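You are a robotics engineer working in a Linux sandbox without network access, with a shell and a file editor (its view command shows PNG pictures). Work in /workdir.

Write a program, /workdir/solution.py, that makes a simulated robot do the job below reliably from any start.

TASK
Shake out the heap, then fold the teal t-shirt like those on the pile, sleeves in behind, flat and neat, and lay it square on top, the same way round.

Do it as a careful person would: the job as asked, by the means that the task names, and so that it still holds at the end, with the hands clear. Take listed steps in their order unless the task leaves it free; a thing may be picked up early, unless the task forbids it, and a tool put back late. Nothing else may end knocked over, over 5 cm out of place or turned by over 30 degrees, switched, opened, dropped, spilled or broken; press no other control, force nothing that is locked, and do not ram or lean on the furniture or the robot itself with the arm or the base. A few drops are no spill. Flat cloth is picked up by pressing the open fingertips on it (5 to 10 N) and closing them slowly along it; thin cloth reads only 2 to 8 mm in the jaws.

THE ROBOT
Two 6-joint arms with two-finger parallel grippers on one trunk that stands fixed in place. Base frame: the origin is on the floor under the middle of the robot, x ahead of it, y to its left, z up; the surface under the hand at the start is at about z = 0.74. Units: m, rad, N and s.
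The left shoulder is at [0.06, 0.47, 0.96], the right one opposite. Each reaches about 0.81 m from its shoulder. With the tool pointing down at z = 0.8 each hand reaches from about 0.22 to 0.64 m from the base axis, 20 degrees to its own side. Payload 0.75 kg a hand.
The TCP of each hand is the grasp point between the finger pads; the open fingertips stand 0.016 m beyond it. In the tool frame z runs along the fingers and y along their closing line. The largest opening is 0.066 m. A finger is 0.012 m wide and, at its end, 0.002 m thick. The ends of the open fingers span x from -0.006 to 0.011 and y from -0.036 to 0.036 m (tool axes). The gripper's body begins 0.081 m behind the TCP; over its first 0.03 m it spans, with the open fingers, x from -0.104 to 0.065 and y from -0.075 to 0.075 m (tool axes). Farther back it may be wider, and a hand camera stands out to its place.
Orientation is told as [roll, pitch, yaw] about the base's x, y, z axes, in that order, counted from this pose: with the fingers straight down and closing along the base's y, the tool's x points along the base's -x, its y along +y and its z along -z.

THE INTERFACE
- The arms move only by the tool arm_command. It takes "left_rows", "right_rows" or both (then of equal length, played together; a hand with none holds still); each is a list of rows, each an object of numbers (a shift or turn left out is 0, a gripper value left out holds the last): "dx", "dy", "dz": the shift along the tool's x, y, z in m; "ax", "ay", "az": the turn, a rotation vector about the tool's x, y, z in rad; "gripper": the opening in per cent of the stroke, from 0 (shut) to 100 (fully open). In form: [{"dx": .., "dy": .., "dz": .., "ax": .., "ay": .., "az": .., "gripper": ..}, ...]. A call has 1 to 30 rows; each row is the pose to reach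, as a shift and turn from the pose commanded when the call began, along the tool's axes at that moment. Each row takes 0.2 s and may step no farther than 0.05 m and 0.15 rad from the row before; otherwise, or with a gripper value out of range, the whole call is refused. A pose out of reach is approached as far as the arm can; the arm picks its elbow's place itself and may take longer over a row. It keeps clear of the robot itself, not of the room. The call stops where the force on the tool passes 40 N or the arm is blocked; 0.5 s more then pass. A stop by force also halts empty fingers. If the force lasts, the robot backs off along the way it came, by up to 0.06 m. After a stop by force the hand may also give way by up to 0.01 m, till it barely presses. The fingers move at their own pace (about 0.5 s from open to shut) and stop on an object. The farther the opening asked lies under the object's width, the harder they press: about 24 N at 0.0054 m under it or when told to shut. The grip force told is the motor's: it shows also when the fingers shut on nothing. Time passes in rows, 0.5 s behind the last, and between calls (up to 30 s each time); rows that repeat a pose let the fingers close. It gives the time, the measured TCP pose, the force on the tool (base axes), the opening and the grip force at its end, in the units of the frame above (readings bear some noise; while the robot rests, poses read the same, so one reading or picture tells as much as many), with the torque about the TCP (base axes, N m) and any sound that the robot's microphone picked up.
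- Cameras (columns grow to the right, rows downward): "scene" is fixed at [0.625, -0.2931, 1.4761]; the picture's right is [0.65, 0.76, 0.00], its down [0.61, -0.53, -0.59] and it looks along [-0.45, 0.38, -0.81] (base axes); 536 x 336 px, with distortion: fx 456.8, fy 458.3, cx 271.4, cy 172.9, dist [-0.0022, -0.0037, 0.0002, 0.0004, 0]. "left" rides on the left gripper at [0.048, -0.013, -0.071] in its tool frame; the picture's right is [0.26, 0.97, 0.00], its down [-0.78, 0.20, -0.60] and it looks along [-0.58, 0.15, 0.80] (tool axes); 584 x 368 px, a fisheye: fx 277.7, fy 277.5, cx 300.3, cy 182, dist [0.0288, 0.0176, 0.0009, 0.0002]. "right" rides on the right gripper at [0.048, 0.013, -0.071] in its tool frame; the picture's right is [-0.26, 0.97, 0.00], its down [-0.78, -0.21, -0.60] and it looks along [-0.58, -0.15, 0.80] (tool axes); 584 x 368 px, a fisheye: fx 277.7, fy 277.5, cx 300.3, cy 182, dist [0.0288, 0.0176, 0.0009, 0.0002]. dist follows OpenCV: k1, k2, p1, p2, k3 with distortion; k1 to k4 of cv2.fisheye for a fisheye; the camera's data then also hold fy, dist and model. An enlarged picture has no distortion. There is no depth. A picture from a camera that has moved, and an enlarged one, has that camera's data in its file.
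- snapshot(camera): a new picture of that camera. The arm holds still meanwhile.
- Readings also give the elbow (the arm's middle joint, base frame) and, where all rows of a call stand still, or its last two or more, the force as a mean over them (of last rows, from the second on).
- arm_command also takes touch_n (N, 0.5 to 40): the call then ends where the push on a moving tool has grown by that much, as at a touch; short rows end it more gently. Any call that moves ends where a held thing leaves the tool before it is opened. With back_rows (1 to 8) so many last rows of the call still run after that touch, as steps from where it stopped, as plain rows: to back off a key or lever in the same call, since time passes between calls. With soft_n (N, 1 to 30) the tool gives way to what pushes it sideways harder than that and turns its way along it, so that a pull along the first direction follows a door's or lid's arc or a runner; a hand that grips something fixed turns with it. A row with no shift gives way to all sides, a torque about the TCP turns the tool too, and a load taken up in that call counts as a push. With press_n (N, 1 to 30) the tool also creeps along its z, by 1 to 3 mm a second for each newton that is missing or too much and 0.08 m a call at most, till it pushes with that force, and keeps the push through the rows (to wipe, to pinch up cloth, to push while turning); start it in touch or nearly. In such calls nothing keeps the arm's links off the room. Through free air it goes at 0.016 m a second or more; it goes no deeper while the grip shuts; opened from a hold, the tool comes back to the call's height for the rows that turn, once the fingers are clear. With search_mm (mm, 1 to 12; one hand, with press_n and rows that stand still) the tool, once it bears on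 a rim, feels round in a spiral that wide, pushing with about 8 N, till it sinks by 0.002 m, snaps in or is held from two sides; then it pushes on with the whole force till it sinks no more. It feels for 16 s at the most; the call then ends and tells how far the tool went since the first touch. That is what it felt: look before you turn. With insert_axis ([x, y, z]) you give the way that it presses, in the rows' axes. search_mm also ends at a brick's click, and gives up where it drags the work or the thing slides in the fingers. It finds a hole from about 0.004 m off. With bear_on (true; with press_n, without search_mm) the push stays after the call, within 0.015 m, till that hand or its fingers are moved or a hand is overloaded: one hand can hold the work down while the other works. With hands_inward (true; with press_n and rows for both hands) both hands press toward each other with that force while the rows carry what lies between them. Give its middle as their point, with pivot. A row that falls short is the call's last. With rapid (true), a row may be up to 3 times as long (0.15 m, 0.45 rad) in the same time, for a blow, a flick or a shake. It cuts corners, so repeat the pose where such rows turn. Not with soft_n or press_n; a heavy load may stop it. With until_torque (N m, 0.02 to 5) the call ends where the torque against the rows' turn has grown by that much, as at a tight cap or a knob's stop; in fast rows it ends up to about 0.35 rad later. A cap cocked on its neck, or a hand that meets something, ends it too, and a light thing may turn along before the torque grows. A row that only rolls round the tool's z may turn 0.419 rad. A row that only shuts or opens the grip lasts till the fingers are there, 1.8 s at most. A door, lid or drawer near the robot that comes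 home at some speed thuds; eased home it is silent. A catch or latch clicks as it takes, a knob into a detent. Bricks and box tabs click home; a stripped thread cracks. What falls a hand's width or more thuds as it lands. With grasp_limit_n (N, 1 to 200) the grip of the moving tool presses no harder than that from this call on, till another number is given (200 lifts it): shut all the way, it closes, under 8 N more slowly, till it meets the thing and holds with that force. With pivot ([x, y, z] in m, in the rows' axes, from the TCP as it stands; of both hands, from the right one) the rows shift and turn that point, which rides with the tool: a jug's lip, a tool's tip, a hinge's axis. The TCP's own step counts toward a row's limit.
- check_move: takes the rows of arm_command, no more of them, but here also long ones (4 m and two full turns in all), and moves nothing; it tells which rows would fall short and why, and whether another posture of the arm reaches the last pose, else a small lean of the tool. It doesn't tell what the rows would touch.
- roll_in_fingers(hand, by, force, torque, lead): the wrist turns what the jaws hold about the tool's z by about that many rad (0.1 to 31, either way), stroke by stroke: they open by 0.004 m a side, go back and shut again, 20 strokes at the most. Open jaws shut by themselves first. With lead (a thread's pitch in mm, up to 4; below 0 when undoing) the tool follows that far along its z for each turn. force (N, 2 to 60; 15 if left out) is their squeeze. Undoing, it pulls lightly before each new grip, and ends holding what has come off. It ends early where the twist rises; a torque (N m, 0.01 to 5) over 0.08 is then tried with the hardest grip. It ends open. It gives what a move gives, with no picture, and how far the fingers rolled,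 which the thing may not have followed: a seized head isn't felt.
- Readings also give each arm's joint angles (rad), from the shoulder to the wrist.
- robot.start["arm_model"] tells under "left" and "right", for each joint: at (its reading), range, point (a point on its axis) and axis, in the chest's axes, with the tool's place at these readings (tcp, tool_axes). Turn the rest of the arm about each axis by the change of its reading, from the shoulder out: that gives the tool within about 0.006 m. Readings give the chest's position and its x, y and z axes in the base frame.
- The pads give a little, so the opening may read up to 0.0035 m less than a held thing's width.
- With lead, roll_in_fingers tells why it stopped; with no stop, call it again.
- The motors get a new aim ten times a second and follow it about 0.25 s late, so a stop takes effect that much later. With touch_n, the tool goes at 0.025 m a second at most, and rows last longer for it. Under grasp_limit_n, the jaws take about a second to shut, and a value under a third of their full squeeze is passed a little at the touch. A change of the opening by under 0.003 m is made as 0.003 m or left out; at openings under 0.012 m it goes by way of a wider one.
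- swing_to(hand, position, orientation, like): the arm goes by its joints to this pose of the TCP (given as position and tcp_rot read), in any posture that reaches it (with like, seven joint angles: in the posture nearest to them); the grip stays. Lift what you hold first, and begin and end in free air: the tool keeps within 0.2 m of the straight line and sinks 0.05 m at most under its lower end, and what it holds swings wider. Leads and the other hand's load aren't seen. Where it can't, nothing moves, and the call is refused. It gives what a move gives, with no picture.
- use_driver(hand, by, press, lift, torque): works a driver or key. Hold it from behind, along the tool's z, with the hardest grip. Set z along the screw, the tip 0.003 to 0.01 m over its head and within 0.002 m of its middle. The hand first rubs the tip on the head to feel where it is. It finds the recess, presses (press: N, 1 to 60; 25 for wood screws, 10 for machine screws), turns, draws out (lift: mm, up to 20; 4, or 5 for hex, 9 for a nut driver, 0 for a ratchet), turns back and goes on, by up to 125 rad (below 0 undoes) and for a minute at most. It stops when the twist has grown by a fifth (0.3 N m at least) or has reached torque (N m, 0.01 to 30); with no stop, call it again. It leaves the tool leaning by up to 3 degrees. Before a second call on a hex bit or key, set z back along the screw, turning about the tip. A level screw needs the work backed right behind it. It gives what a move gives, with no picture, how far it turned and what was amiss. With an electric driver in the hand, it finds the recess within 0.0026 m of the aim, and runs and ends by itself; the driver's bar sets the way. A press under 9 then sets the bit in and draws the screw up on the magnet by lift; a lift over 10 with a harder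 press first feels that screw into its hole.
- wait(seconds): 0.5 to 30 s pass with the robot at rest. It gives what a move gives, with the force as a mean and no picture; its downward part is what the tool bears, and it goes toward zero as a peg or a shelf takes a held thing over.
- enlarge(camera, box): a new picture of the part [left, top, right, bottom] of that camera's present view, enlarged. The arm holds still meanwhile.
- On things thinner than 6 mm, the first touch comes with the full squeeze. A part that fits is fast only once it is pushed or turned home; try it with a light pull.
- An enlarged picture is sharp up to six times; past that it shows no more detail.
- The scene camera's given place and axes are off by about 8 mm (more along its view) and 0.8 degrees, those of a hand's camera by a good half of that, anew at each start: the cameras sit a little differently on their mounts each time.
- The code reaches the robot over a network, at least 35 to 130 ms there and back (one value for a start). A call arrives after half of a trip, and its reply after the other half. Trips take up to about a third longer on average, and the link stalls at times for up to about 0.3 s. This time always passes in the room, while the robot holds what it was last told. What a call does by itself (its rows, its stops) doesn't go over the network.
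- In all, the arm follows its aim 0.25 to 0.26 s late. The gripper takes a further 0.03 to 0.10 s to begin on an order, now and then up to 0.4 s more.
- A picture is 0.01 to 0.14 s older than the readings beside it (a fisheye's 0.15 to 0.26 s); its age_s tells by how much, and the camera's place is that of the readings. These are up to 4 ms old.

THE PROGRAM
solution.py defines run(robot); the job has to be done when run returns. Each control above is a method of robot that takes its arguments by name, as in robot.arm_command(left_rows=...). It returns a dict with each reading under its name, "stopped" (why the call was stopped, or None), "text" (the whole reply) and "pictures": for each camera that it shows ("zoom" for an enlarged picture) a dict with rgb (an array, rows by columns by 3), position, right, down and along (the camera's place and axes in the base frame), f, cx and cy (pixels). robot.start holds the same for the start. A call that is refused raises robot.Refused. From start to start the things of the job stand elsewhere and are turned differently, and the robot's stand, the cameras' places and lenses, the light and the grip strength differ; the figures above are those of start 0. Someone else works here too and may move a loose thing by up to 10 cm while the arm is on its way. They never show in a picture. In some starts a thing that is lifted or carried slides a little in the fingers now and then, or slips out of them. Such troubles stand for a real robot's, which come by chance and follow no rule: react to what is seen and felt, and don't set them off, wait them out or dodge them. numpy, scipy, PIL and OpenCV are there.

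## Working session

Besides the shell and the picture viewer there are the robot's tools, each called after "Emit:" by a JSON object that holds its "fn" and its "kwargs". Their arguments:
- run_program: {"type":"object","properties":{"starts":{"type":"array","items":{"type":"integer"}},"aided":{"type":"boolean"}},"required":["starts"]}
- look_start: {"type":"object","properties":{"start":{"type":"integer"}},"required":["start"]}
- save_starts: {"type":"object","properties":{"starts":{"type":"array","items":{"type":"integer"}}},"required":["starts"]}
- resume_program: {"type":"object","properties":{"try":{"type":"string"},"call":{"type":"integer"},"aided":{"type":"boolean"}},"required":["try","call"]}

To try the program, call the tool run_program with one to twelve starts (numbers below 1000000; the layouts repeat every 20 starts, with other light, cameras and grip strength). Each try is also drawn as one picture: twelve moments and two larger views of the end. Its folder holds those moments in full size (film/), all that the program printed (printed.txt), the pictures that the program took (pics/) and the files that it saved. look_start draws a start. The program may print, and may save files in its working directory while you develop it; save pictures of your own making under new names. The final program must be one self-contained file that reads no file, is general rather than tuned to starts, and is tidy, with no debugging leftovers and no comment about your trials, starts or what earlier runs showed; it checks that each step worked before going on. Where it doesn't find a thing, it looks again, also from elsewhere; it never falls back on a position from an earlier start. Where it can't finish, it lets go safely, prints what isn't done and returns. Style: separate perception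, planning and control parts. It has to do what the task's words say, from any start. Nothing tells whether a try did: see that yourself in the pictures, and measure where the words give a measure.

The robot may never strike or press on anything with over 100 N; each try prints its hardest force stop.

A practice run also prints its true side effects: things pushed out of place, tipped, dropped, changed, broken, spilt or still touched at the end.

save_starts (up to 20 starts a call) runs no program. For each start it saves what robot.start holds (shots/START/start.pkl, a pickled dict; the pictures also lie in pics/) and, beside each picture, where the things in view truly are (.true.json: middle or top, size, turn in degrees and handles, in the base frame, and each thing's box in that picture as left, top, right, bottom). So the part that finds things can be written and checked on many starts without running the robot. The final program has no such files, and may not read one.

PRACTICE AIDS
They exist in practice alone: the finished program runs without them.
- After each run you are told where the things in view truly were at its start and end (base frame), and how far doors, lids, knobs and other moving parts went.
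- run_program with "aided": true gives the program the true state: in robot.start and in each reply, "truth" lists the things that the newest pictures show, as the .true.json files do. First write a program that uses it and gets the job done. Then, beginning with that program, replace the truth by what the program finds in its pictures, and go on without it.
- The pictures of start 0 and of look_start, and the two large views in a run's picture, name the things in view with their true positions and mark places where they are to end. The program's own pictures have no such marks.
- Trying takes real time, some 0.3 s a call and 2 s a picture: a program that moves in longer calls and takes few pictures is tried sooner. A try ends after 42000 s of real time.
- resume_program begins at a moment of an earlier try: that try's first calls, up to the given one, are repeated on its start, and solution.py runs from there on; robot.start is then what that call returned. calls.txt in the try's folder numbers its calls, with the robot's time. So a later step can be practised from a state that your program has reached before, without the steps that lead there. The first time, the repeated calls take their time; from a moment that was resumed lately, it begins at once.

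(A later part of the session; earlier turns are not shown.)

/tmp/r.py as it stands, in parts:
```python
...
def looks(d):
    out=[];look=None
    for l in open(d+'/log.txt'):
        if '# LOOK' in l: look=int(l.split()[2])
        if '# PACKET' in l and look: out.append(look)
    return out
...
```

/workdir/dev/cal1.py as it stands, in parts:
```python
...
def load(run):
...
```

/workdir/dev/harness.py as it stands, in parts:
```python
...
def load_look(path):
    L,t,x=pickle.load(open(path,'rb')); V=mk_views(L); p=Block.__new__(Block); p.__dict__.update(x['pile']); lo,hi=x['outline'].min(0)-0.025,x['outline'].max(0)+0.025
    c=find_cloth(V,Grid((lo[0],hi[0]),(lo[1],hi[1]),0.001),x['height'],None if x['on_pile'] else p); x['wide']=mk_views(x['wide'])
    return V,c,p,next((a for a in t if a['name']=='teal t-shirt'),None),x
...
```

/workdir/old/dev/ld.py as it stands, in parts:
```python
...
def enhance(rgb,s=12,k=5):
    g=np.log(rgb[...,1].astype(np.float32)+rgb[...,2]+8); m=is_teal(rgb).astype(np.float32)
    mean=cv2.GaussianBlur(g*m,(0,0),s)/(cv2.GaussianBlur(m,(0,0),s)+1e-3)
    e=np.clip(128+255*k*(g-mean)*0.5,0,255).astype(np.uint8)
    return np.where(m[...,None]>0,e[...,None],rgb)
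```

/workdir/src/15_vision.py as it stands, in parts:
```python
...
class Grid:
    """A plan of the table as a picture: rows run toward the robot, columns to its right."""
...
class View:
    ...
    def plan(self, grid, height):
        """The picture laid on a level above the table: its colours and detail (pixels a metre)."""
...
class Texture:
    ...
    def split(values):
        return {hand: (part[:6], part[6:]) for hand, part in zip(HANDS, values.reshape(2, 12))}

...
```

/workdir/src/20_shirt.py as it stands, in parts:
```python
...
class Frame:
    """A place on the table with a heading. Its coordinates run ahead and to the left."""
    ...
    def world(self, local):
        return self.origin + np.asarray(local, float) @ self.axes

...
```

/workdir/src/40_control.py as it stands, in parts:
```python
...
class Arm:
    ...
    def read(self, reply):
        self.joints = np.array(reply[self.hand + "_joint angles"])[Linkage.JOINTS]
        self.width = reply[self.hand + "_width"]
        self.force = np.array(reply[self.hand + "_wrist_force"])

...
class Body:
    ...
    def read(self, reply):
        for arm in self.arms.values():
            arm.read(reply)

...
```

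```bash
cd /workdir && cat dev/v52.py dev/b.sh dev/sum.sh; wc -l dev/harness.py dev/hook.py; cat dev/sides.py dev/pk.py
```

```text
def vary(n):
    Job.SLACKS=(0.0,0.002); LIMIT[0]=105*60
    if n%12 in (0,5):
        f=Packet.faults
        Packet.faults=lambda s,p,slack,stacked=False: (f(s,p,slack,stacked)[:0]+['forced']*stacked) if slack in (0.0,0.005) else f(s,p,slack,stacked)
#!/bin/bash
cd /workdir; cat src/[0-9]*.py dev/harness.py dev/hook.py $1 > solution.py; python3 -m py_compile solution.py && echo built
#!/bin/bash
cd /workdir; for d in runs/$1_start*; do echo -n "== ${d##*start} "; grep -E '# (LAY|HANG|TROUBLE|STRIP|PACKET|PUSH|END|OUT|FAULTS|ATTEMPT|TAKEOFF|clamped|CRASH)' $d/log.txt | sed 's/  # //; s/STRIP {.*}/STRIP/; s/<run_path>.Trouble: //' | awk -v all=$2 '{ if($1=="LAY") s=substr($2,1,1); else if($1=="HANG") s="H"; else if($1=="END") s=$1" "$2; else if($1=="PUSH") s="P"; else if ($1=="ATTEMPT") {s="A"; skip=0} else if($1=="PACKET") { if(skip&&!all) next; s="\n   "$0; skip=1} else { s=$0; if($1=="clamped") skip=0 }; printf "%s ", s} END{print ""}'; done
   69 dev/harness.py
   70 dev/hook.py
  139 total
exec(open('/workdir/dev/ld.py').read())
import re
def peaks(c,f):
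    a,l=f.local(c.outline).T; best=None
    P=[c.outline[np.argmax(np.where((l*s>0.015)&(l*s<0.09),a,-1))] for s in SIDES]; return np.mean(P,0)
for d in sorted(sum([glob.glob(f'/workdir/runs/{r}_start*') for r in sys.argv[1:]],[])):
    s=d.split('start')[-1]; looks=[]; strokes=[]; done=False
    for l in open(d+'/log.txt'):
        if '# LOOK' in l: looks.append(int(l.split()[2]))
        if '# STROKE' in l: strokes.append(eval(l.split('STROKE ')[1].replace(') (','),(')))
        if '# STRIP' in l: done=True; break
    if not done: continue
    F=Frame(*pickle.load(open(f"{d}/state_{looks[-1]}.pkl",'rb'))['keep']['flat']); L=[load_look(f'{d}/views_{n:03d}.pkl') for n in looks[-4:]]
    f=follow_collar(L[1][1],F); mm=lambda v:np.round(1000*np.array(v)).astype(int).tolist()
    c=L[-1][1]
    print(s,'frame',mm(F.local(f.origin)[1]),'peaks',mm([f.local(peaks(x[1],f))[1] for x in L]),'true',mm([f.local(x[3]['neck'][:2])[1] for x in L]),'cuffs',[mm(f.local(k[1])) for k in strokes[-2:]],
      'R',[mm(c.edges(f,a-.005,a+.005)[1]) for a in (-.05,-.1,-.15,-.2,-.3,-.39)],'L',[-mm(c.edges(f,a-.005,a+.005)[-1]) for a in (-.05,-.1,-.15,-.2,-.3,-.39)],'ang',round(np.degrees(wrap(f.angle-np.pi))))
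exec(open('/workdir/dev/ld.py').read())
I=[]
for d in sorted(glob.glob(f'/workdir/runs/{sys.argv[1]}_start*')):
    s=d.split('start')[-1]; picks={}
    for l in open(d+'/log.txt'):
        if '# LOOK' in l: look=int(l.split()[2])
        if '# STRIP' in l: picks={'strip':look}
        if '# PACKET' in l: picks.setdefault('packet',look)
    if 'packet' not in picks: continue
    V,c,p,t,x=load_look(f"{d}/views_{picks['strip']:03d}.pkl"); k=pickle.load(open(f"{d}/state_{picks['strip']}.pkl",'rb'))['keep']; st=Strip(c,Frame(*k['flat']))
    E=[c.edges(st,a-0.005,a+0.005) for a in np.arange(-0.04,-0.41,-0.04)]
    print(s,'strip',[round(1000*(e[1]-e[-1])) for e in E],'mid',[round(500*(e[1]+e[-1])) for e in E],'neck',st.local(t['neck'][:2]))
    V,c,p,t,x=load_look(f"{d}/views_{picks['packet']:03d}.pkl"); pk=Packet(V,c,-st.axes[0],0.02)
    E=[c.edges(pk,a-0.005,a+0.005) for a in np.arange(0.08,-0.1,-0.028)]
    print('    packet',[round(1000*(e[1]-e[-1])) for e in E],'turn',round(np.degrees(wrap(pk.angle-st.angle-np.pi))),'true',np.round(1000*pk.local(np.array(t['corners'])[:,:2])).astype(int).tolist(),'neck',pk.local(t['neck'][:2]),t['top_z'])
    G=Grid((-0.14,0.14),(-0.13,0.13),0.0007); G2=Grid((-0.14,0.14),(-0.13,0.13),0.0007); G2.xy=pk.world(G.xy)
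    im=mosaic(V,G2,0.02); im=(255*(im/255.)**0.75).astype(np.uint8); im=np.ascontiguousarray(im[...,::-1])
    for L,col in ((pk.local(pk.corners()),(0,255,255)),(np.array([[1,1],[1,-1],[-1,-1],[-1,1]])*[0.1145,0.0945],(0,0,255))): cv2.polylines(im,[np.round(G.cells(L)[:,::-1]).astype(np.int32)],True,col,1)
    for q in t['corners']+[t['neck']]: cv2.circle(im,tuple(int(v) for v in G.cells(pk.local(q[:2]))[::-1]),3,(255,255,255),-1)
    cv2.putText(im,s,(5,20),0,0.7,(0,0,0)); I.append(im)
while len(I)%4: I.append(I[0]*0)
cv2.imwrite('/workdir/m.png',np.vstack([np.hstack(I[i:i+4]) for i in range(0,len(I),4)]))
```

```bash
cd /workdir && cat dev/harness.py dev/hook.py dev/ld.py; python3 dev/sides.py 051 052 2>&1 | tail -30
```

```text
# ---- development harness ----
import os, pickle, time, json, traceback
np.set_printoptions(precision=3, suppress=True, linewidth=200)
class Rec:
    def __init__(s, robot, n0=0):
        s._r=robot; s.start=robot.start; s.Refused=robot.Refused; s.n=n0; s.f=open('log.txt','w'); s.clock=0; s.t0=time.time(); s.truth=robot.start.get('truth'); s.pf=open('log.pkl','wb'); s.things={}
    def __getattr__(s,name):
        def f(**k):
            t=time.time(); o=getattr(s._r,name)(**k); s.n+=1; s.clock=o.get('clock',s.clock)
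            if o.get('truth'):
                s.truth=o['truth']; s.things.update({x['name']+(str(x['centre'][2]>0.76) if x['name'].startswith('folded') else ''):x for x in s.truth if 'shirt' in x['name']})
            hs=[h for h in HANDS if h+'_rows' in k]
            line=f"{s.n} {name} t={s.clock} real={time.time()-t:.0f} "+' '.join(f"{a}={v}" for a,v in k.items() if 'rows' not in a)+(f" STOP={o['stopped']}" if o.get('stopped') else '')
            for h in hs: line+=f" | {h[0]} n={len(k[h+'_rows'])} {o[h+'_position']} F={o[h+'_wrist_force']} w={o[h+'_width']}"
            extra=[l for l in o['text'].split('\n') if not l.startswith(('clock','left_','right_','chest','left joints','right joints','taken'))]
            s.f.write(line+' '+' ; '.join(extra)+'\n'); s.f.flush()
            pickle.dump((s.n,name,k,{a:v for a,v in o.items() if a not in('pictures','text')}),s.pf); s.pf.flush()
            return o
        return f
    def note(s,*a): s.f.write('  # '+' '.join(str(x) for x in a)+'\n'); s.f.flush()
    def shirt(s):
        return s.things.get('teal t-shirt')
def checkpoint(obj,body):
    r=body.robot; body.robot=None
    pickle.dump({'arms':{h:{k:v for k,v in a.__dict__.items() if k!='linkage'} for h,a in body.arms.items()},'obj':obj,'tip':True},open(f'state_{r.n}.pkl','wb')); body.robot=r; r.note('checkpoint',r.n)
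def restore(robot,run,n):
    d=pickle.load(open(f'/workdir/runs/{run}/state_{n}.pkl','rb')); body=Body.__new__(Body); body.robot=Rec(robot,n); body.arms={h:Arm(h) for h in HANDS}
    for h in HANDS: body.arms[h].__dict__.update(d['arms'][h])
    if not d.get('tip'):
        for a in body.arms.values(): a.command,a.goal=[(p+TIP*R[:,2],R) for p,R in (a.command,a.goal)]
    return body,d['obj']
DG=Grid((0.14,0.94),(-0.68,0.52),0.002)
def mosaic(views,grid=DG,height=0.004):
    acc=0;w=0
    for v in views:
        c,d=v.plan(grid,height); d=(d/300)**4; acc=acc+c*d[...,None]; w=w+d
    return (acc/np.maximum(w,1e-9)[...,None]).astype(np.uint8)
def draw(rgb,grid=DG,pts=(),lines=(),text=''):
    im=np.ascontiguousarray(rgb[...,::-1])
    for x in np.arange(-1,1.2,0.1):
        r,c=np.round(grid.cells([x,x])).astype(int)
        if 0<=r<im.shape[0]: im[r,::8]=255; cv2.putText(im,'%.1f'%x,(0,r),0,0.35,(0,255,255))
        if 0<=c<im.shape[1]: im[::8,c]=255; cv2.putText(im,'%.1f'%x,(c,10),0,0.35,(0,255,255))
    for L,col in lines: cv2.polylines(im,[np.round(grid.cells(np.array(L)[:,:2])[:,::-1]).astype(np.int32)],True,col,1)
    for p,col in pts: cv2.circle(im,tuple(int(v) for v in grid.cells(np.array(p[:2]))[::-1]),4,col,1 if col!=(0,0,255) else 2)
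    cv2.putText(im,text,(25,im.shape[0]-8),0,0.5,(255,255,255)); return im
def truth_pts(r):
    t=r.shirt()
    return [] if not t else [(p,c) for p,c in zip(t['own_corners']+[t['neck']],[(0,255,0),(0,255,0),(255,0,255),(255,0,255),(0,255,255)])]
def save_views(r,views,tag,**k):
    pickle.dump(([v.__dict__ for v in views],r.truth),open(f'views_{r.n:03d}_{tag}.pkl','wb'))
    cv2.imwrite(f'top_{r.n:03d}_{tag}.jpg',draw(mosaic(views),pts=truth_pts(r)+k.get('pts',[]),lines=k.get('lines',()),text=f'{r.n} {tag}'))
def load_views(path):
    D=pickle.load(open(path,'rb')); return mk_views(D[0]),D[1]
def mk_views(L):
    out=[]
    for d in L: v=View.__new__(View); v.__dict__.update(d); out.append(v)
    return out
def load_look(path):
    L,t,x=pickle.load(open(path,'rb')); V=mk_views(L); p=Block.__new__(Block); p.__dict__.update(x['pile']); lo,hi=x['outline'].min(0)-0.025,x['outline'].max(0)+0.025
    c=find_cloth(V,Grid((lo[0],hi[0]),(lo[1],hi[1]),0.001),x['height'],None if x['on_pile'] else p); x['wide']=mk_views(x['wide'])
    return V,c,p,next((a for a in t if a['name']=='teal t-shirt'),None),x
def enhance(rgb,s=12,k=5):
    g=np.log(rgb[...,1].astype(np.float32)+rgb[...,2]+8); m=is_teal(rgb).astype(np.float32)
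    mean=cv2.GaussianBlur(g*m,(0,0),s)/(cv2.GaussianBlur(m,(0,0),s)+1e-3)
    e=np.clip(128+255*k*(g-mean)*0.5,0,255).astype(np.uint8)
    return np.where(m[...,None]>0,e[...,None],rgb)


# ---- development hooks ----
import resource
JOB=[None]
def _wrap(cls,name,before=None,after=None):
    f=getattr(cls,name)
    def g(self,*a,**k):
        def safe(h,*x):
            try: h and h(self,*x,**k)
            except OutOfTime: raise
            except Exception: R().note('HOOKFAIL',traceback.format_exc())
        safe(before,*a); o=f(self,*a,**k); safe(after,o,*a)
        return o
    setattr(cls,name,g)
def R(): return JOB[0].body.robot
def r3(x): return np.round(np.array(x,float),3).tolist()
def save_state():
    j=JOB[0]; r=j.body.robot
    pickle.dump({'arms':{h:{k:v for k,v in a.__dict__.items() if k!='linkage'} for h,a in j.body.arms.items()},'clear':j.eyes.clear,'pile':j.eyes.pile and j.eyes.pile.__dict__,
        'job':{k:(v.__dict__ if k in('last','home') and v else v) for k,v in j.__dict__.items() if k not in('body','eyes','hands')},'keep':{k:v for k,v in KEEP.items() if k!='F'}},open(f'state_{r.n}.pkl','wb'))
KEEP={}
def load_job(robot,run,n):
    d=pickle.load(open(f'/workdir/runs/{run}/state_{n}.pkl','rb')); j=Job.__new__(Job); b=j.body=Body.__new__(Body); b.robot=Rec(robot,n); b.arms={h:Arm(h) for h in HANDS}
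    for h in HANDS: b.arms[h].__dict__.update(d['arms'][h])
    j.eyes,j.hands=Eyes(b),Hands(b); j.eyes.clear=d['clear']; j.eyes.pile=Block.__new__(Block); j.eyes.pile.__dict__.update(d['pile']); j.__dict__.update(d['job']); KEEP.update(d['keep']); JOB[0]=j
    if j.__dict__.get('last'): l=Lay.__new__(Lay); l.__dict__.update(j.last); j.last=l
    if j.__dict__.get('home'): l=Block.__new__(Block); l.__dict__.update(j.home); j.home=l
    return j
def _closeup(self,o,views,outline,height,pile=None):
    r=R(); V,c=o; t=r.shirt() or {}; p=self.pile
    pickle.dump(([v.__dict__ for v in V],list(r.things.values()),dict(wide=[v.__dict__ for v in views],outline=outline,height=height,pile=p.__dict__,on_pile=pile is None)),open(f'views_{r.n:03d}.pkl','wb'))
    r.note('LOOK',r.n,'area',c and round(c.area,4),'pile',r3([*p.origin,np.degrees(p.angle),p.length,p.width,p.height]),'truth',[t.get(k) for k in('lies_open','top_z','neck')],[(x['centre'][:2],x['yaw']) for k,x in r.things.items() if k.startswith('folded')],'rss',resource.getrusage(0).ru_maxrss//1024)
    save_state()
_wrap(Eyes,'close_up',after=_closeup)
_wrap(Eyes,'calibrate',after=lambda s,o:R().note('CAL',o,[r3(a.offsets) for a in s.body.arms.values()]))
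_wrap(Shirt,'__init__',after=lambda s,o,*a:JOB[0] and R().note('SHIRT flat',s.lies_flat,'hem',s.shows_hem,'yoke',s.shows_yoke,'up',s.face_up,'smooth',s.is_smooth(),'sleeves',r3([s.sleeve_out(k) for k in SIDES]),'score',round(s.yoke.score,2),r3(list(s.yoke.terms.values())),r3(s.yoke.origin),'met',r3(list(s.flat.met.values())),round(s.flat.seams,2),round(s.flat.hem_width,3),r3([*s.flat.origin,s.flat.angle]),'hemc',s.hem_corners and r3(s.hem_corners)))
_wrap(Strip,'__init__',after=lambda s,o,*a:JOB[0] and R().note('STRIP',{k:r3(list(v.values())) for k,v in s.edges.items()},r3(list(s.widths.values())),round(s.length,3)))
_wrap(Hands,'take',before=lambda s,l,m:R().note('LAY',l.hold,{h:r3(p) for h,p in l.points.items()},r3([l.first_angle,l.angle,l.lead,*l.centre]),r3([g[0] for g in l.grips.values()])))
_wrap(Hands,'lay_out',after=lambda s,o,l:R().note('span',round(l.span,3)))
_wrap(Hands,'take_tip',before=lambda s,p,m:R().note('HANG',r3(p)))
_wrap(Hands,'lead',before=lambda s,L,m:R().note('STROKE',*[(l.hand,r3(l.start),r3(l.end),max(h for _,h in l.waypoints)) for l in L]))
_wrap(Packet,'__init__',after=lambda s,o,*a:JOB[0] and R().note('PACKET',r3([*s.origin,np.degrees(s.angle),s.length,s.width]),'fill',r3(s.fill),'out',r3(s.sticks_out),'print',r3(s.print_offset),'collar',r3([s.collar,s.collar_offset]),'crease',round(1e4*s.creases,1),'wmax',r3(np.ptp(s.local(s.cloth.outline)[:,1])),'overhang',r3(s.overhang(JOB[0].eyes.pile))))
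_wrap(Hands,'halve',before=lambda s,l,m:R().note('HALVE',l.half))
_wrap(Hands,'clamp',before=lambda s,c:R().note('CLAMP',r3([*c.toward.values(),c.hang]),[r3(c.held[h]) for h in HANDS],c.in_reach()))
_wrap(Hands,'push',before=lambda s,p:R().note('PUSH',p.hand,r3(p.axes[:,2]),r3(p.start),r3(p.end),r3(p.shift)))
_wrap(Hands,'pinch',after=lambda s,o,g,*a:R().note('pinched',[(r3(s.body.arms[h].tip()),r3(s.body.arms[h].force),s.body.arms[h].width) for h in g]))
_wrap(Hands,'let_go',before=lambda s:R().note('TROUBLE',traceback.format_exc().strip().split('\n')[-1]))
_wrap(Job,'__init__',after=lambda s,o,r:JOB.__setitem__(0,s))
_wrap(Hands,'clamp',after=lambda s,o,c:R().note('clamped',o,[a.width for a in s.body.arms.values()]))
_wrap(Job,'fold_sides',before=lambda s,sh:KEEP.update(flat=(sh.flat.origin,sh.flat.angle)))
_wrap(Packet,'faults',after=lambda s,o,*a,**k:R().note('FAULTS',o))
_wrap(Job,'attempt',before=lambda s,*a:R().note('ATTEMPT',a))
_wrap(Hands,'take_off',before=lambda s,*a:R().note('TAKEOFF'))
_calibrate=calibrate
def calibrate(v):
    o=_calibrate(v); R().note('agreeing',round(o[1],3)); return o
class OutOfTime(Exception): pass
LIMIT=[55*60]
def _limit(s,*a):
    if time.time()-R().t0>LIMIT[0]: raise OutOfTime()
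_wrap(Job,'open_further',before=_limit)
def vary(n): pass
_run=run
def run(robot):
    r=Rec(robot); vary(int(os.getcwd().split('start')[-1].split('_')[0]))
    try: _run(r)
    except OutOfTime: r.note('OUT OF TIME')
    except Exception: r.note('CRASH',traceback.format_exc()); raise SystemExit('crash: '+traceback.format_exc().strip().split('\n')[-1])
    r.note('END',r.clock,list(r.things.values()))
import sys,glob
src=''.join(open(f).read() for f in sorted(glob.glob('/workdir/src/[0-9]*.py')))+open('/workdir/dev/harness.py').read()
exec(compile(src,'all','exec'))
36 frame -8 peaks [12, 2, 2, 1] true [15, 4, 4, 2] cuffs [[-135, 195], [-122, -175]] R [85, 91, 92, 87, 69, 51] L [76, 78, 80, 80, 75, 80] ang 7
37 frame -10 peaks [10, 1, 3, 0] true [9, 1, 2, -2] cuffs [[-92, 172], [-136, -179]] R [94, 98, 97, 96, 83, 79] L [73, 77, 79, 78, 68, 74] ang 1
38 frame -13 peaks [7, 0, -1, 0] true [5, -2, -2, -2] cuffs [[-155, 180], [-161, -168]] R [89, 90, 89, 85, 82, 88] L [81, 81, 85, 83, 72, 70] ang 11
39 frame -12 peaks [1, 0, 2, 0] true [-1, -2, -2, -3] cuffs [[-135, 189], [-144, -199]] R [105, 106, 105, 101, 87, 75] L [72, 76, 78, 80, 82, 80] ang 5
40 frame -7 peaks [11, 1, 2, 0] true [12, 3, 3, 3] cuffs [[-143, 191], [-142, -179]] R [99, 99, 91, 85, 67, 60] L [73, 77, 78, 75, 77, 85] ang 12
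41 frame -7 peaks [1, 2, 1, 0] true [-1, 2, 2, 1] cuffs [[-143, 186], [-161, -181]] R [96, 97, 94, 93, 80, 102] L [83, 86, 81, 76, 71, 66] ang 14
42 frame -14 peaks [11, 1, -1, -4] true [8, -2, -3, -5] cuffs [[-131, 187], [-144, -183]] R [107, 104, 95, 93, 82, 72] L [68, 74, 75, 69, 69, 71] ang 5
43 frame -12 peaks [9, 2, 1, 1] true [4, -2, -2, -3] cuffs [[-143, 190], [-160, -186]] R [96, 101, 99, 95, 82, 73] L [79, 77, 76, 78, 78, 83] ang 14
44 frame 2 peaks [10, 19, 18, -4] true [12, 2, 1, -4] cuffs [[-144, 171], [-152, -185]] R [81, 83, 80, 76, 60, 58] L [85, 89, 89, 87, 80, 76] ang 15
45 frame -16 peaks [15, 2, 2, 1] true [14, 1, 1, 1] cuffs [[-133, 199], [-138, -169]] R [101, 103, 102, 99, 86, 74] L [71, 74, 79, 79, 80, 80] ang 7
46 frame -6 peaks [2, 0, 0, -1] true [2, -2, -3, -3] cuffs [[-134, 190], [-143, -182]] R [96, 99, 100, 102, 95, 86] L [87, 88, 89, 90, 91, 100] ang 4
47 frame -5 peaks [11, 1, -1, -1] true [10, 1, 0, -1] cuffs [[-143, 168], [-159, -185]] R [94, 95, 92, 89, 85, 95] L [82, 90, 86, 82, 74, 70] ang 13
48 frame -11 peaks [3, 1, 0, -1] true [3, 0, 0, -1] cuffs [[-145, 186], [-151, -190]] R [85, 94, 93, 91, 79, 76] L [89, 91, 94, 94, 82, 90] ang 7
49 frame -16 peaks [11, 1, 0, 1] true [7, 1, 0, -2] cuffs [[-142, 195], [-144, -195]] R [85, 94, 98, 94, 82, 73] L [73, 81, 83, 83, 73, 76] ang 14
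50 frame -2 peaks [2, 0, -1, -2] true [3, 2, 3, 0] cuffs [[-142, 191], [-138, -193]] R [82, 92, 96, 97, 87, 81] L [77, 80, 81, 78, 75, 71] ang 10
51 frame -12 peaks [7, 2, 2, 2] true [9, 6, 7, 5] cuffs [[-138, 197], [-140, -197]] R [86, 92, 97, 97, 85, 75] L [85, 87, 90, 90, 81, 92] ang 6
52 frame -2 peaks [11, 1, 1, -1] true [6, -3, -5, -7] cuffs [[-147, 182], [-146, -196]] R [86, 91, 93, 90, 84, 79] L [86, 85, 85, 85, 77, 76] ang 0
53 frame -6 peaks [4, 0, 1, -3] true [1, -3, -2, -7] cuffs [[-114, 169], [-149, -194]] R [76, 85, 92, 95, 90, 82] L [74, 75, 74, 71, 75, 71] ang 6
54 frame -14 peaks [7, 20, 19, 18] true [8, 3, 2, 2] cuffs [[-135, 182], [-148, -185]] R [91, 99, 104, 102, 90, 81] L [82, 81, 78, 74, 68, 62] ang 13
55 frame -15 peaks [14, 0, 2, -4] true [13, 0, 1, -5] cuffs [[-142, 198], [-136, -183]] R [88, 99, 102, 98, 75, 57] L [84, 86, 82, 74, 74, 81] ang 8
56 frame -14 peaks [10, 16, 17, 0] true [12, 2, 1, -1] cuffs [[-125, 195], [-150, -194]] R [83, 93, 100, 102, 87, 80] L [78, 84, 87, 87, 74, 80] ang 7
57 frame -8 peaks [5, 0, -4, -3] true [6, 1, -1, -3] cuffs [[-133, 200], [-149, -198]] R [82, 91, 92, 93, 82, 70] L [92, 95, 95, 98, 92, 98] ang 3
58 frame -7 peaks [2, 1, 1, 1] true [-2, -3, -3, -3] cuffs [[-142, 191], [-132, -173]] R [85, 92, 95, 92, 84, 76] L [86, 88, 94, 95, 79, 91] ang 12
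59 frame -7 peaks [8, 1, -1, -5] true [9, -1, -2, -5] cuffs [[-146, 186], [-153, -174]] R [85, 95, 98, 96, 88, 78] L [79, 82, 82, 83, 85, 87] ang 2
```

```bash
cd /workdir && dev/sum.sh 052; cat dev/all.py; ls runs | tail -30 | tr '\n' ' '; df -h /workdir | tail -1
```

```text
== 48 A H H e s s h STRIP [0.184, 0.179, 0.172] 0.426 
   PACKET [0.549, -0.039, 11.602, 0.216, 0.199] fill 0.964 out 0.007 print 0.012 collar [0.749, 0.011] crease 0.2 wmax 0.209 overhang 0.321 FAULTS ["it is not of the pile's size"] P P clamped True [0.0053, 0.0068] 
   PACKET [0.433, 0.251, -17.936, 0.218, 0.2] fill 0.949 out 0.008 print 0.003 collar [0.759, 0.002] crease 0.8 wmax 0.212 overhang 0.021 P FAULTS [] A 
   PACKET [0.434, 0.256, -16.915, 0.218, 0.199] fill 0.95 out 0.008 print 0.003 collar [0.732, 0.002] crease 0.9 wmax 0.211 overhang 0.021 TAKEOFF H H e h s h s s h h STRIP [0.176, 0.178, 0.158] 0.421 FAULTS [] P P clamped True [0.0076, 0.0061] 
   PACKET [0.434, 0.252, -14.277, 0.22, 0.189] fill 0.961 out 0.021 print 0.01 collar [0.575, 0.019] crease 2.0 wmax 0.212 overhang 0.008 P FAULTS ['a part of it sticks out'] END 886.1 
== 49 A H H e s s h STRIP [0.171, 0.175, 0.151] 0.428 
   PACKET [0.528, -0.058, 20.033, 0.224, 0.189] fill 0.916 out 0.007 print 0.0 collar [0.576, 0.013] crease 0.5 wmax 0.201 overhang 0.362 FAULTS ['it is not square'] A H H e H H e TROUBLE the cloth is not in the fingers H H e h s h STRIP [0.172, 0.173, 0.151] 0.425 
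   PACKET [0.513, -0.033, 18.685, 0.227, 0.195] fill 0.942 out 0.009 print 0.014 collar [0.617, 0.01] crease 0.3 wmax 0.206 overhang 0.337 FAULTS [] P clamped True [0.0063, 0.0084] 
   PACKET [0.399, 0.237, 4.411, 0.225, 0.195] fill 0.962 out 0.011 print 0.009 collar [0.49, 0.009] crease 0.2 wmax 0.21 overhang 0.012 P FAULTS [] END 838.7 
== 50 A H H e s s h STRIP [0.17, 0.174, 0.153] 0.412 
   PACKET [0.535, -0.032, 12.447, 0.226, 0.195] fill 0.916 out 0.006 print 0.015 collar [0.415, 0.006] crease 0.6 wmax 0.204 overhang 0.355 FAULTS ['it is not square'] A H H H e s s s h STRIP [0.169, 0.165, 0.152] 0.413 
   PACKET [0.54, -0.033, 16.721, 0.222, 0.178] fill 0.95 out 0.007 print 0.011 collar [0.642, 0.006] crease 0.2 wmax 0.19 overhang 0.351 FAULTS [] P P clamped True [0.0448, 0.0442] 
   PACKET [0.368, 0.18, 33.346, 0.197, 0.153] fill 0.968 out 0.002 print 0.001 collar [0.893, 0.004] crease 0.4 wmax 0.158 overhang 0.017 P P P P FAULTS ["it is not of the pile's size"] END 832.3 
== 51 A H H e TROUBLE the cloth is not in the fingers H H e h H H H H e TROUBLE the cloth is not in the fingers H H e h h STRIP [0.179, 0.183, 0.167] 0.423 
   PACKET [0.531, -0.028, 11.012, 0.224, 0.205] fill 0.934 out 0.011 print 0.0 collar [0.303, 0.002] crease 0.5 wmax 0.22 overhang 0.358 FAULTS ["it is not of the pile's size"] A H H OUT OF TIME END 794.7 
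== 52 A H H e s s h s h STRIP [0.175, 0.172, 0.153] 0.418 
   PACKET [0.519, -0.033, 6.851, 0.216, 0.201] fill 0.944 out 0.006 print 0.017 collar [0.538, 0.008] crease 0.2 wmax 0.209 overhang 0.346 FAULTS ["it is not of the pile's size"] A H H e H H e s h STRIP [0.17, 0.175, 0.158] 0.422 
   PACKET [0.511, -0.047, 12.008, 0.22, 0.185] fill 0.92 out 0.011 print 0.016 collar [0.497, 0.008] crease 0.6 wmax 0.2 overhang 0.371 FAULTS [] P clamped True [0.006, 0.008] 
   PACKET [0.444, 0.215, -7.519, 0.219, 0.175] fill 0.987 out 0.018 print 0.002 collar [0.351, 0.011] crease 0.2 wmax 0.201 overhang 0.024 P FAULTS ['a part of it sticks out'] END 754.3 
== 53 A H H e s s h STRIP [0.156, 0.171, 0.155] 0.42 
   PACKET [0.526, -0.067, 9.913, 0.217, 0.176] fill 0.934 out 0.008 print 0.005 collar [0.445, 0.004] crease 0.2 wmax 0.189 overhang 0.361 FAULTS [] P clamped True [0.0065, 0.0065] 
   PACKET [0.422, 0.239, -17.182, 0.212, 0.18] fill 0.96 out 0.01 print 0.008 collar [0.67, 0.017] crease 0.3 wmax 0.194 overhang 0.007 P FAULTS [] A 
   PACKET [0.431, 0.269, -15.903, 0.214, 0.181] fill 0.958 out 0.009 print 0.009 collar [0.671, 0.019] crease 0.3 wmax 0.194 overhang 0.006 TAKEOFF H H e h H H e h H H H H e s s h STRIP [0.166, 0.174, 0.169] 0.422 FAULTS ['a part of it sticks out'] P clamped True [0.0061, 0.0078] 
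   PACKET [0.43, 0.255, -17.591, 0.219, 0.193] fill 0.963 out 0.021 print 0.002 collar [0.486, 0.01] crease 0.7 wmax 0.22 overhang 0.011 P FAULTS ['a part of it sticks out'] END 914.7 
== 54 A H H e h s s h STRIP [0.179, 0.174, 0.143] 0.431 
   PACKET [0.517, -0.06, 13.575, 0.221, 0.192] fill 0.952 out 0.002 print 0.004 collar [0.562, 0.007] crease 0.1 wmax 0.197 overhang 0.346 FAULTS [] P clamped True [0.0058, 0.0142] 
   PACKET [0.413, 0.213, 10.52, 0.218, 0.183] fill 0.95 out 0.014 print 0.006 collar [0.415, 0.006] crease 4.7 wmax 0.202 overhang 0.014 P FAULTS ['it is not smooth'] A 
   PACKET [0.409, 0.241, 12.511, 0.218, 0.185] fill 0.939 out 0.008 print 0.005 collar [0.389, 0.002] crease 4.2 wmax 0.199 overhang 0.015 TAKEOFF TAKEOFF TROUBLE the cloth could not be pinched END 448.9 
== 55 A H H H s h STRIP [0.182, 0.168, 0.141] 0.421 
   PACKET [0.53, -0.038, 17.156, 0.22, 0.205] fill 0.95 out 0.007 print 0.002 collar [0.59, 0.002] crease 0.2 wmax 0.216 overhang 0.33 FAULTS ["it is not of the pile's size"] A H H H e s h s h STRIP [0.18, 0.181, 0.153] 0.421 TROUBLE an arm was stopped on its way END 674.7 
== 56 A H H e s s h STRIP [0.171, 0.187, 0.162] 0.425 
   PACKET [0.517, -0.042, 10.148, 0.216, 0.2] fill 0.939 out 0.011 print 0.014 collar [0.614, 0.007] crease 0.1 wmax 0.216 overhang 0.324 FAULTS ["it is not of the pile's size"] A H TROUBLE the cloth is not in the fingers H H e h TROUBLE the cloth could not be pinched h s s h STRIP [0.179, 0.186, 0.155] 0.427 
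   PACKET [0.518, -0.025, 14.91, 0.221, 0.201] fill 0.933 out 0.008 print 0.016 collar [0.635, 0.021] crease 0.5 wmax 0.211 overhang 0.322 FAULTS ["it is not of the pile's size", 'its front is off the middle'] P clamped True [0.0047, 0.0066] 
   PACKET [0.424, 0.264, -19.495, 0.222, 0.205] fill 0.932 out 0.008 print 0.014 collar [0.303, 0.009] crease 0.7 wmax 0.216 overhang 0.019 P FAULTS [] END 756.8 
== 57 A H H e s s h h STRIP [0.184, 0.188, 0.168] 0.426 
   PACKET [0.518, -0.02, 6.097, 0.221, 0.193] fill 0.947 out 0.008 print 0.001 collar [0.558, 0.008] crease 0.2 wmax 0.205 overhang 0.341 FAULTS [] P P clamped True [0.0081, 0.0063] 
   PACKET [0.423, 0.235, -6.346, 0.22, 0.191] fill 0.941 out 0.011 print 0.005 collar [0.639, 0.016] crease 0.2 wmax 0.207 overhang 0.008 P P FAULTS [] END 455.2 
== 58 A H H e H H e s s h h STRIP [0.176, 0.184, 0.167] 0.427 
   PACKET [0.531, -0.026, 16.855, 0.229, 0.192] fill 0.937 out 0.005 print 0.011 collar [0.71, 0.006] crease 0.4 wmax 0.201 overhang 0.33 FAULTS [] P P P clamped True [0.0078, 0.0065] 
   PACKET [0.397, 0.194, 30.369, 0.225, 0.192] fill 0.95 out 0.008 print 0.008 collar [0.656, 0.002] crease 0.1 wmax 0.203 overhang 0.015 P P FAULTS [] END 569.0 
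== 59 A H H e h s s h TROUBLE the cloth could not be pinched h STRIP [0.173, 0.179, 0.168] 0.431 
   PACKET [0.49, 0.03, 3.648, 0.223, 0.18] fill 0.947 out 0.003 print 0.003 collar [0.448, 0.018] crease 0.1 wmax 0.187 overhang 0.295 FAULTS [] P P clamped True [0.0063, 0.0066] 
   PACKET [0.383, 0.25, -17.458, 0.214, 0.193] fill 0.954 out 0.003 print 0.007 collar [0.627, 0.012] crease 0.8 wmax 0.198 overhang 0.013 P P FAULTS [] END 512.6 
# every attempt of a batch: strip, packet on the table, on the pile (left and right camera)
exec(open('/workdir/dev/ld.py').read())
rows=[]
def tile(V,F,h,xr,w,text,k=0,pile=None):
    G=Grid(xr,(-w,w),(xr[1]-xr[0])/210); L=G.xy.copy(); G2=Grid(xr,(-w,w),G.step); G2.xy=F.world(L)
    im=np.ascontiguousarray((255*(V[k].plan(G2,h)[0]/255.)**0.75).astype(np.uint8)[...,::-1])
    if pile is not None: cv2.polylines(im,[np.round(G.cells(F.local(pile))[:,::-1]).astype(np.int32)],True,(0,255,255),1)
    cv2.putText(im,text,(2,12),0,0.45,(0,0,255)); return im
for d in sorted(glob.glob(f'/workdir/runs/{sys.argv[1]}_start*')):
    s=d.split('start')[-1]; A=[]
    if len(sys.argv)>2 and s not in sys.argv[2:]: continue
    for l in open(d+'/log.txt'):
        if '# LOOK' in l: look=int(l.split()[2])
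        if '# STRIP' in l: A.append({'strip':look})
        if '# ATTEMPT' in l and A: A[-1]['done']=1
        if '# PACKET' in l and A and 'done' not in A[-1]:
            if 'C' in A[-1]: A[-1]['final']=look
            else: A[-1].setdefault('packet',look)
        if '# clamped True' in l: A[-1]['C']=1
    for i,a in enumerate(A):
        V,c,p,t,x=load_look(f"{d}/views_{a['strip']:03d}.pkl"); st=Strip(c,Frame(*pickle.load(open(f"{d}/state_{a['strip']}.pkl",'rb'))['keep']['flat']))
        row=[tile(V,Frame(st.world([-0.21,0]),st.angle+np.pi),0.008,(-0.23,0.23),0.125,f'{s}/{i}',1)]
        for k,cams in (('packet',[1]),('final',[0,1])):
            for cam in cams:
                if k in a:
                    V,c,p,t,x=load_look(f"{d}/views_{a[k]:03d}.pkl"); row.append(tile(V,c.as_block(p.axes[0]),x['height'],(-0.145,0.145),0.135,'',cam))
                else: row.append(np.zeros((210,196,3),np.uint8))
        rows.append(np.hstack(row))
if len(rows)%2: rows.append(rows[0]*0)
cv2.imwrite('/workdir/m.png',np.vstack([np.hstack(rows[i:i+2]) for i in range(0,len(rows),2)]))
048_start32 048_start33 048_start34 048_start35 049_start33 050_start24 051_start36 051_start37 051_start38 051_start39 051_start40 051_start41 051_start42 051_start43 051_start44 051_start45 051_start46 051_start47 052_start48 052_start49 052_start50 052_start51 052_start52 052_start53 052_start54 052_start55 052_start56 052_start57 052_start58 052_start59 /dev/vda        252G  8.8G   73G  11% /
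```

```bash
cd /workdir && python3 dev/pk.py 052 2>&1 | cut -c1-260
```

```text
48 strip [174, 176, 173, 178, 179, 178, 174, 162, 159, 158] mid [0, 0, -2, 0, 1, -1, -3, 0, 0, -1] neck [-0.017 -0.008]
    packet [175, 180, 186, 193, 198, 202, 202] turn 2 true [[-86, 105], [-97, -97], [112, -65], [103, 98]] neck [0.098 0.023] 0.777
49 strip [162, 171, 173, 171, 175, 170, 165, 153, 150, 152] mid [-4, -1, 1, 3, 1, 2, 1, 2, -1, -1] neck [-0.012 -0.009]
    packet [166, 180, 192, 201, 207, 203, 194] turn 5 true [[-96, 95], [-113, -99], [107, -96], [115, 61]] neck [ 0.117 -0.016] 0.787
50 strip [155, 168, 172, 169, 166, 163, 163, 151, 151, 152] mid [-2, -2, 1, 4, 4, 3, -2, -1, -4, -3] neck [-0.013 -0.01 ]
    packet [160, 170, 174, 178, 182, 186, 190] turn 2 true [[-97, 94], [-99, -100], [106, -77], [102, 90]] neck [0.112 0.001] 0.78
51 strip [163, 177, 183, 187, 188, 181, 169, 163, 166, 167] mid [-2, -1, 2, 3, 3, 4, 5, 4, -1, -4] neck [-0.011  0.002]
    packet [177, 186, 197, 209, 217, 219, 210] turn 4 true [[-103, 96], [-111, -104], [88, -96], [91, 77]] neck [ 0.105 -0.014] 0.778
52 strip [159, 167, 176, 178, 179, 174, 164, 159, 159, 157] mid [-5, -1, 2, 3, 5, 4, 5, 2, -2, -4] neck [-0.019 -0.012]
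    packet [159, 166, 178, 186, 190, 198, 184] turn 7 true [[-75, 110], [-103, -94], [110, -71], [96, 86]] neck [0.106 0.002] 0.782
53 strip [156, 163, 171, 176, 178, 173, 174, 165, 160, 176] mid [-2, -2, 3, 4, 4, 4, 1, 1, -3, -1] neck [-0.017 -0.008]
    packet [172, 193, 194, 204, 212, 217, 209] turn 4 true [[-77, 124], [-107, -96], [114, -70], [103, 92]] neck [0.11  0.002] 0.779
54 strip [167, 176, 181, 182, 178, 173, 166, 156, 145, 143] mid [-3, -3, 1, 4, 5, 4, 2, 0, -1, -3] neck [-0.014 -0.005]
    packet [176, 185, 191, 195, 197, 197, 191] turn 1 true [[-97, 87], [-112, -100], [105, -81], [102, 90]] neck [ 0.107 -0.   ] 0.777
56 strip [166, 174, 184, 187, 190, 185, 177, 161, 157, 154] mid [-2, -1, 2, 2, 3, 2, 2, 4, -1, -2] neck [-0.023  0.001]
    packet [174, 187, 200, 207, 211, 202, 198] turn 10 true [[-78, 102], [-111, -105], [105, -98], [113, 58]] neck [ 0.113 -0.025] 0.79
57 strip [168, 181, 186, 189, 191, 186, 180, 174, 168, 168] mid [-5, 0, 2, 3, 2, 3, 2, 1, 0, -4] neck [-0.015 -0.003]
    packet [177, 183, 189, 195, 198, 204, 202] turn 1 true [[-93, 100], [-108, -98], [113, -71], [97, 92]] neck [0.106 0.001] 0.781
58 strip [169, 175, 185, 188, 188, 181, 171, 162, 166, 167] mid [-2, 1, 2, 1, -1, 1, 3, 5, 0, -4] neck [-0.014 -0.005]
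    packet [171, 181, 187, 194, 197, 200, 199] turn 4 true [[-111, 95], [-107, -94], [115, -65], [98, 101]] neck [0.113 0.011] 0.777
59 strip [159, 170, 178, 181, 182, 176, 178, 171, 169, 167] mid [-6, -2, 2, 4, 3, 5, 2, 1, -2, -3] neck [-0.022 -0.013]
    packet [161, 171, 178, 181, 182, 184, 186] turn 0 true [[-107, 92], [-108, -93], [111, -64], [107, 89]] neck [0.108 0.014] 0.781
```

View /workdir/m.png

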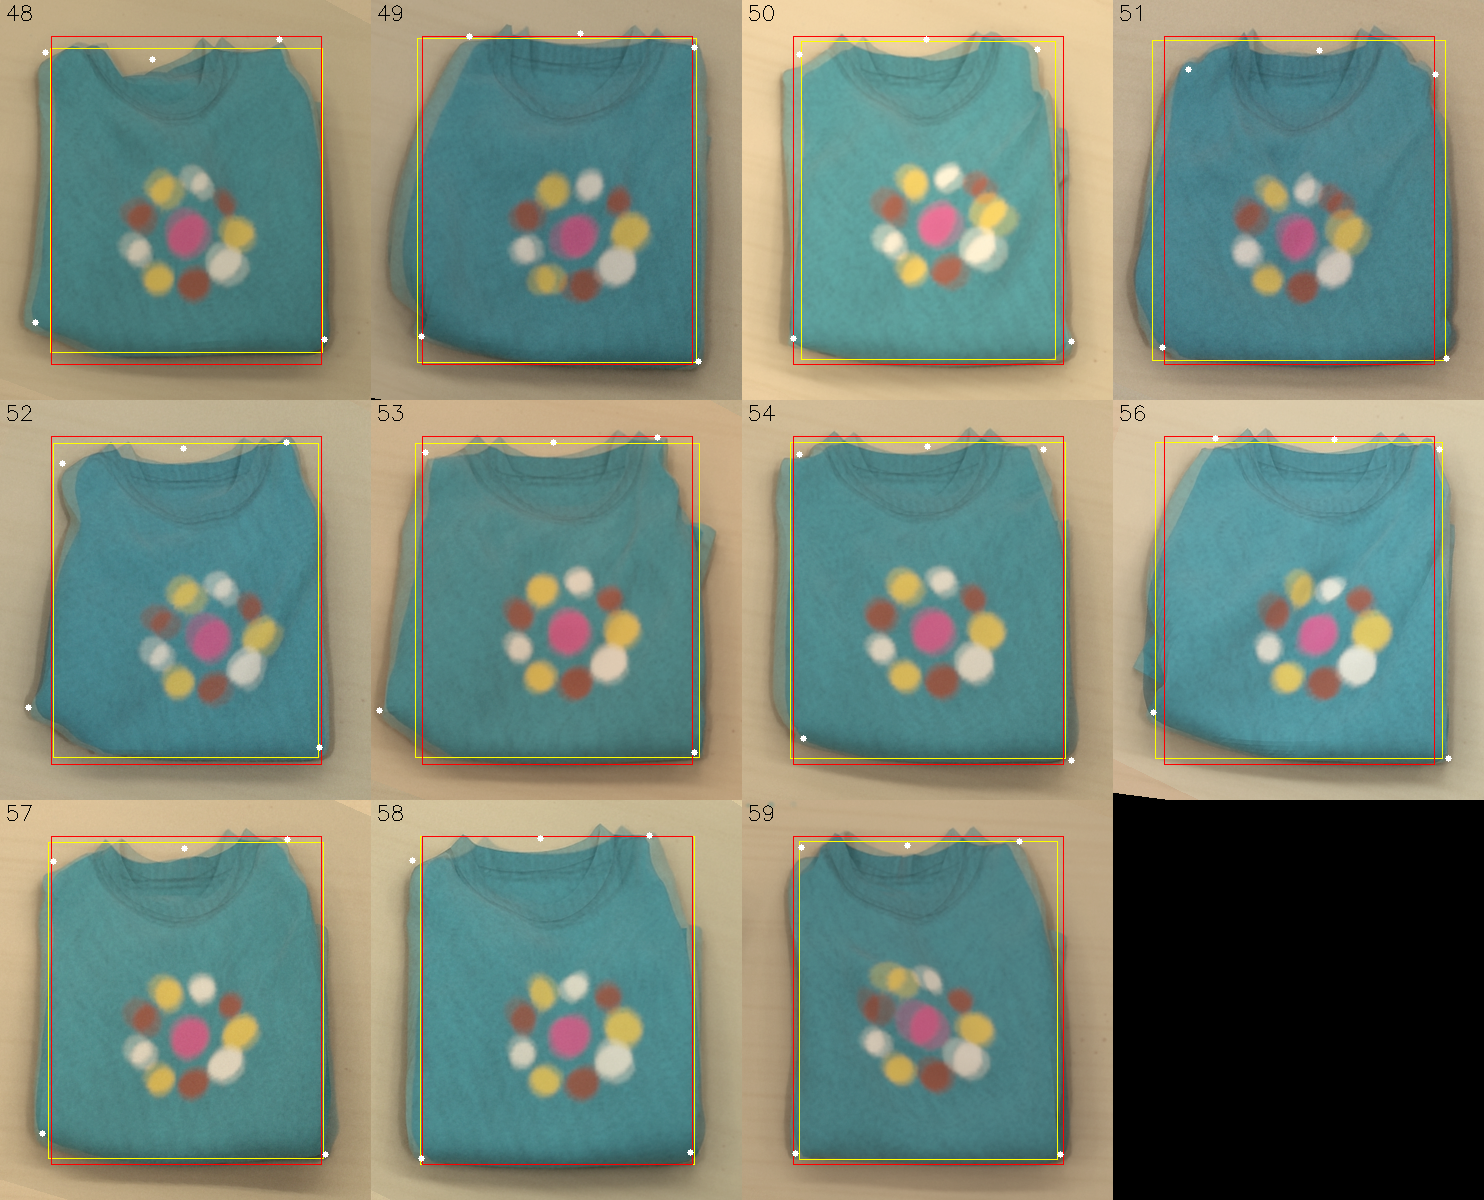

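```bash
cd /workdir && cat > dev/st.py <<'E'
# flat / after flanks / after right sleeve / strip, for each attempt
exec(open('/workdir/dev/ld.py').read())
rows=[]
for d in sorted(glob.glob(f'/workdir/runs/{sys.argv[1]}_start*')):
    s=d.split('start')[-1]; looks=[]; A=[]
    if len(sys.argv)>2 and s not in sys.argv[2:]: continue
    for l in open(d+'/log.txt'):
        if '# LOOK' in l: looks.append(int(l.split()[2]))
        if '# STRIP' in l: A.append(looks[-4:])
    if not A: continue
    a=A[-1]; F=Frame(*pickle.load(open(f"{d}/state_{a[-1]}.pkl",'rb'))['keep']['flat']); row=[]
    nxt=[n for n in looks if n>a[-1]][:1]
    for n,w in zip(a[1:]+nxt,(0.23,0.23,0.15,0.15)):
        V,c,p,t,x=load_look(f"{d}/views_{n:03d}.pkl"); G=Grid((-0.24,0.24),(-w,w),0.0012); G.xy=Frame(F.world([-0.21,0]),F.angle+np.pi).world(G.xy)
        im=V[0].plan(G,0.008)[0]; im=np.ascontiguousarray(enhance(im,25,4)[...,::-1]); cv2.putText(im,s,(2,14),0,0.5,(0,0,255)); row.append(im)
    rows.append(np.hstack(row))
W=max(r.shape[1] for r in rows)
cv2.imwrite('/workdir/m.png',np.vstack([np.pad(r,((0,0),(0,W-r.shape[1]),(0,0))) for r in rows]))
E
python3 dev/st.py 052 49 52 54 59 && echo ok
```

```text
ok
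```

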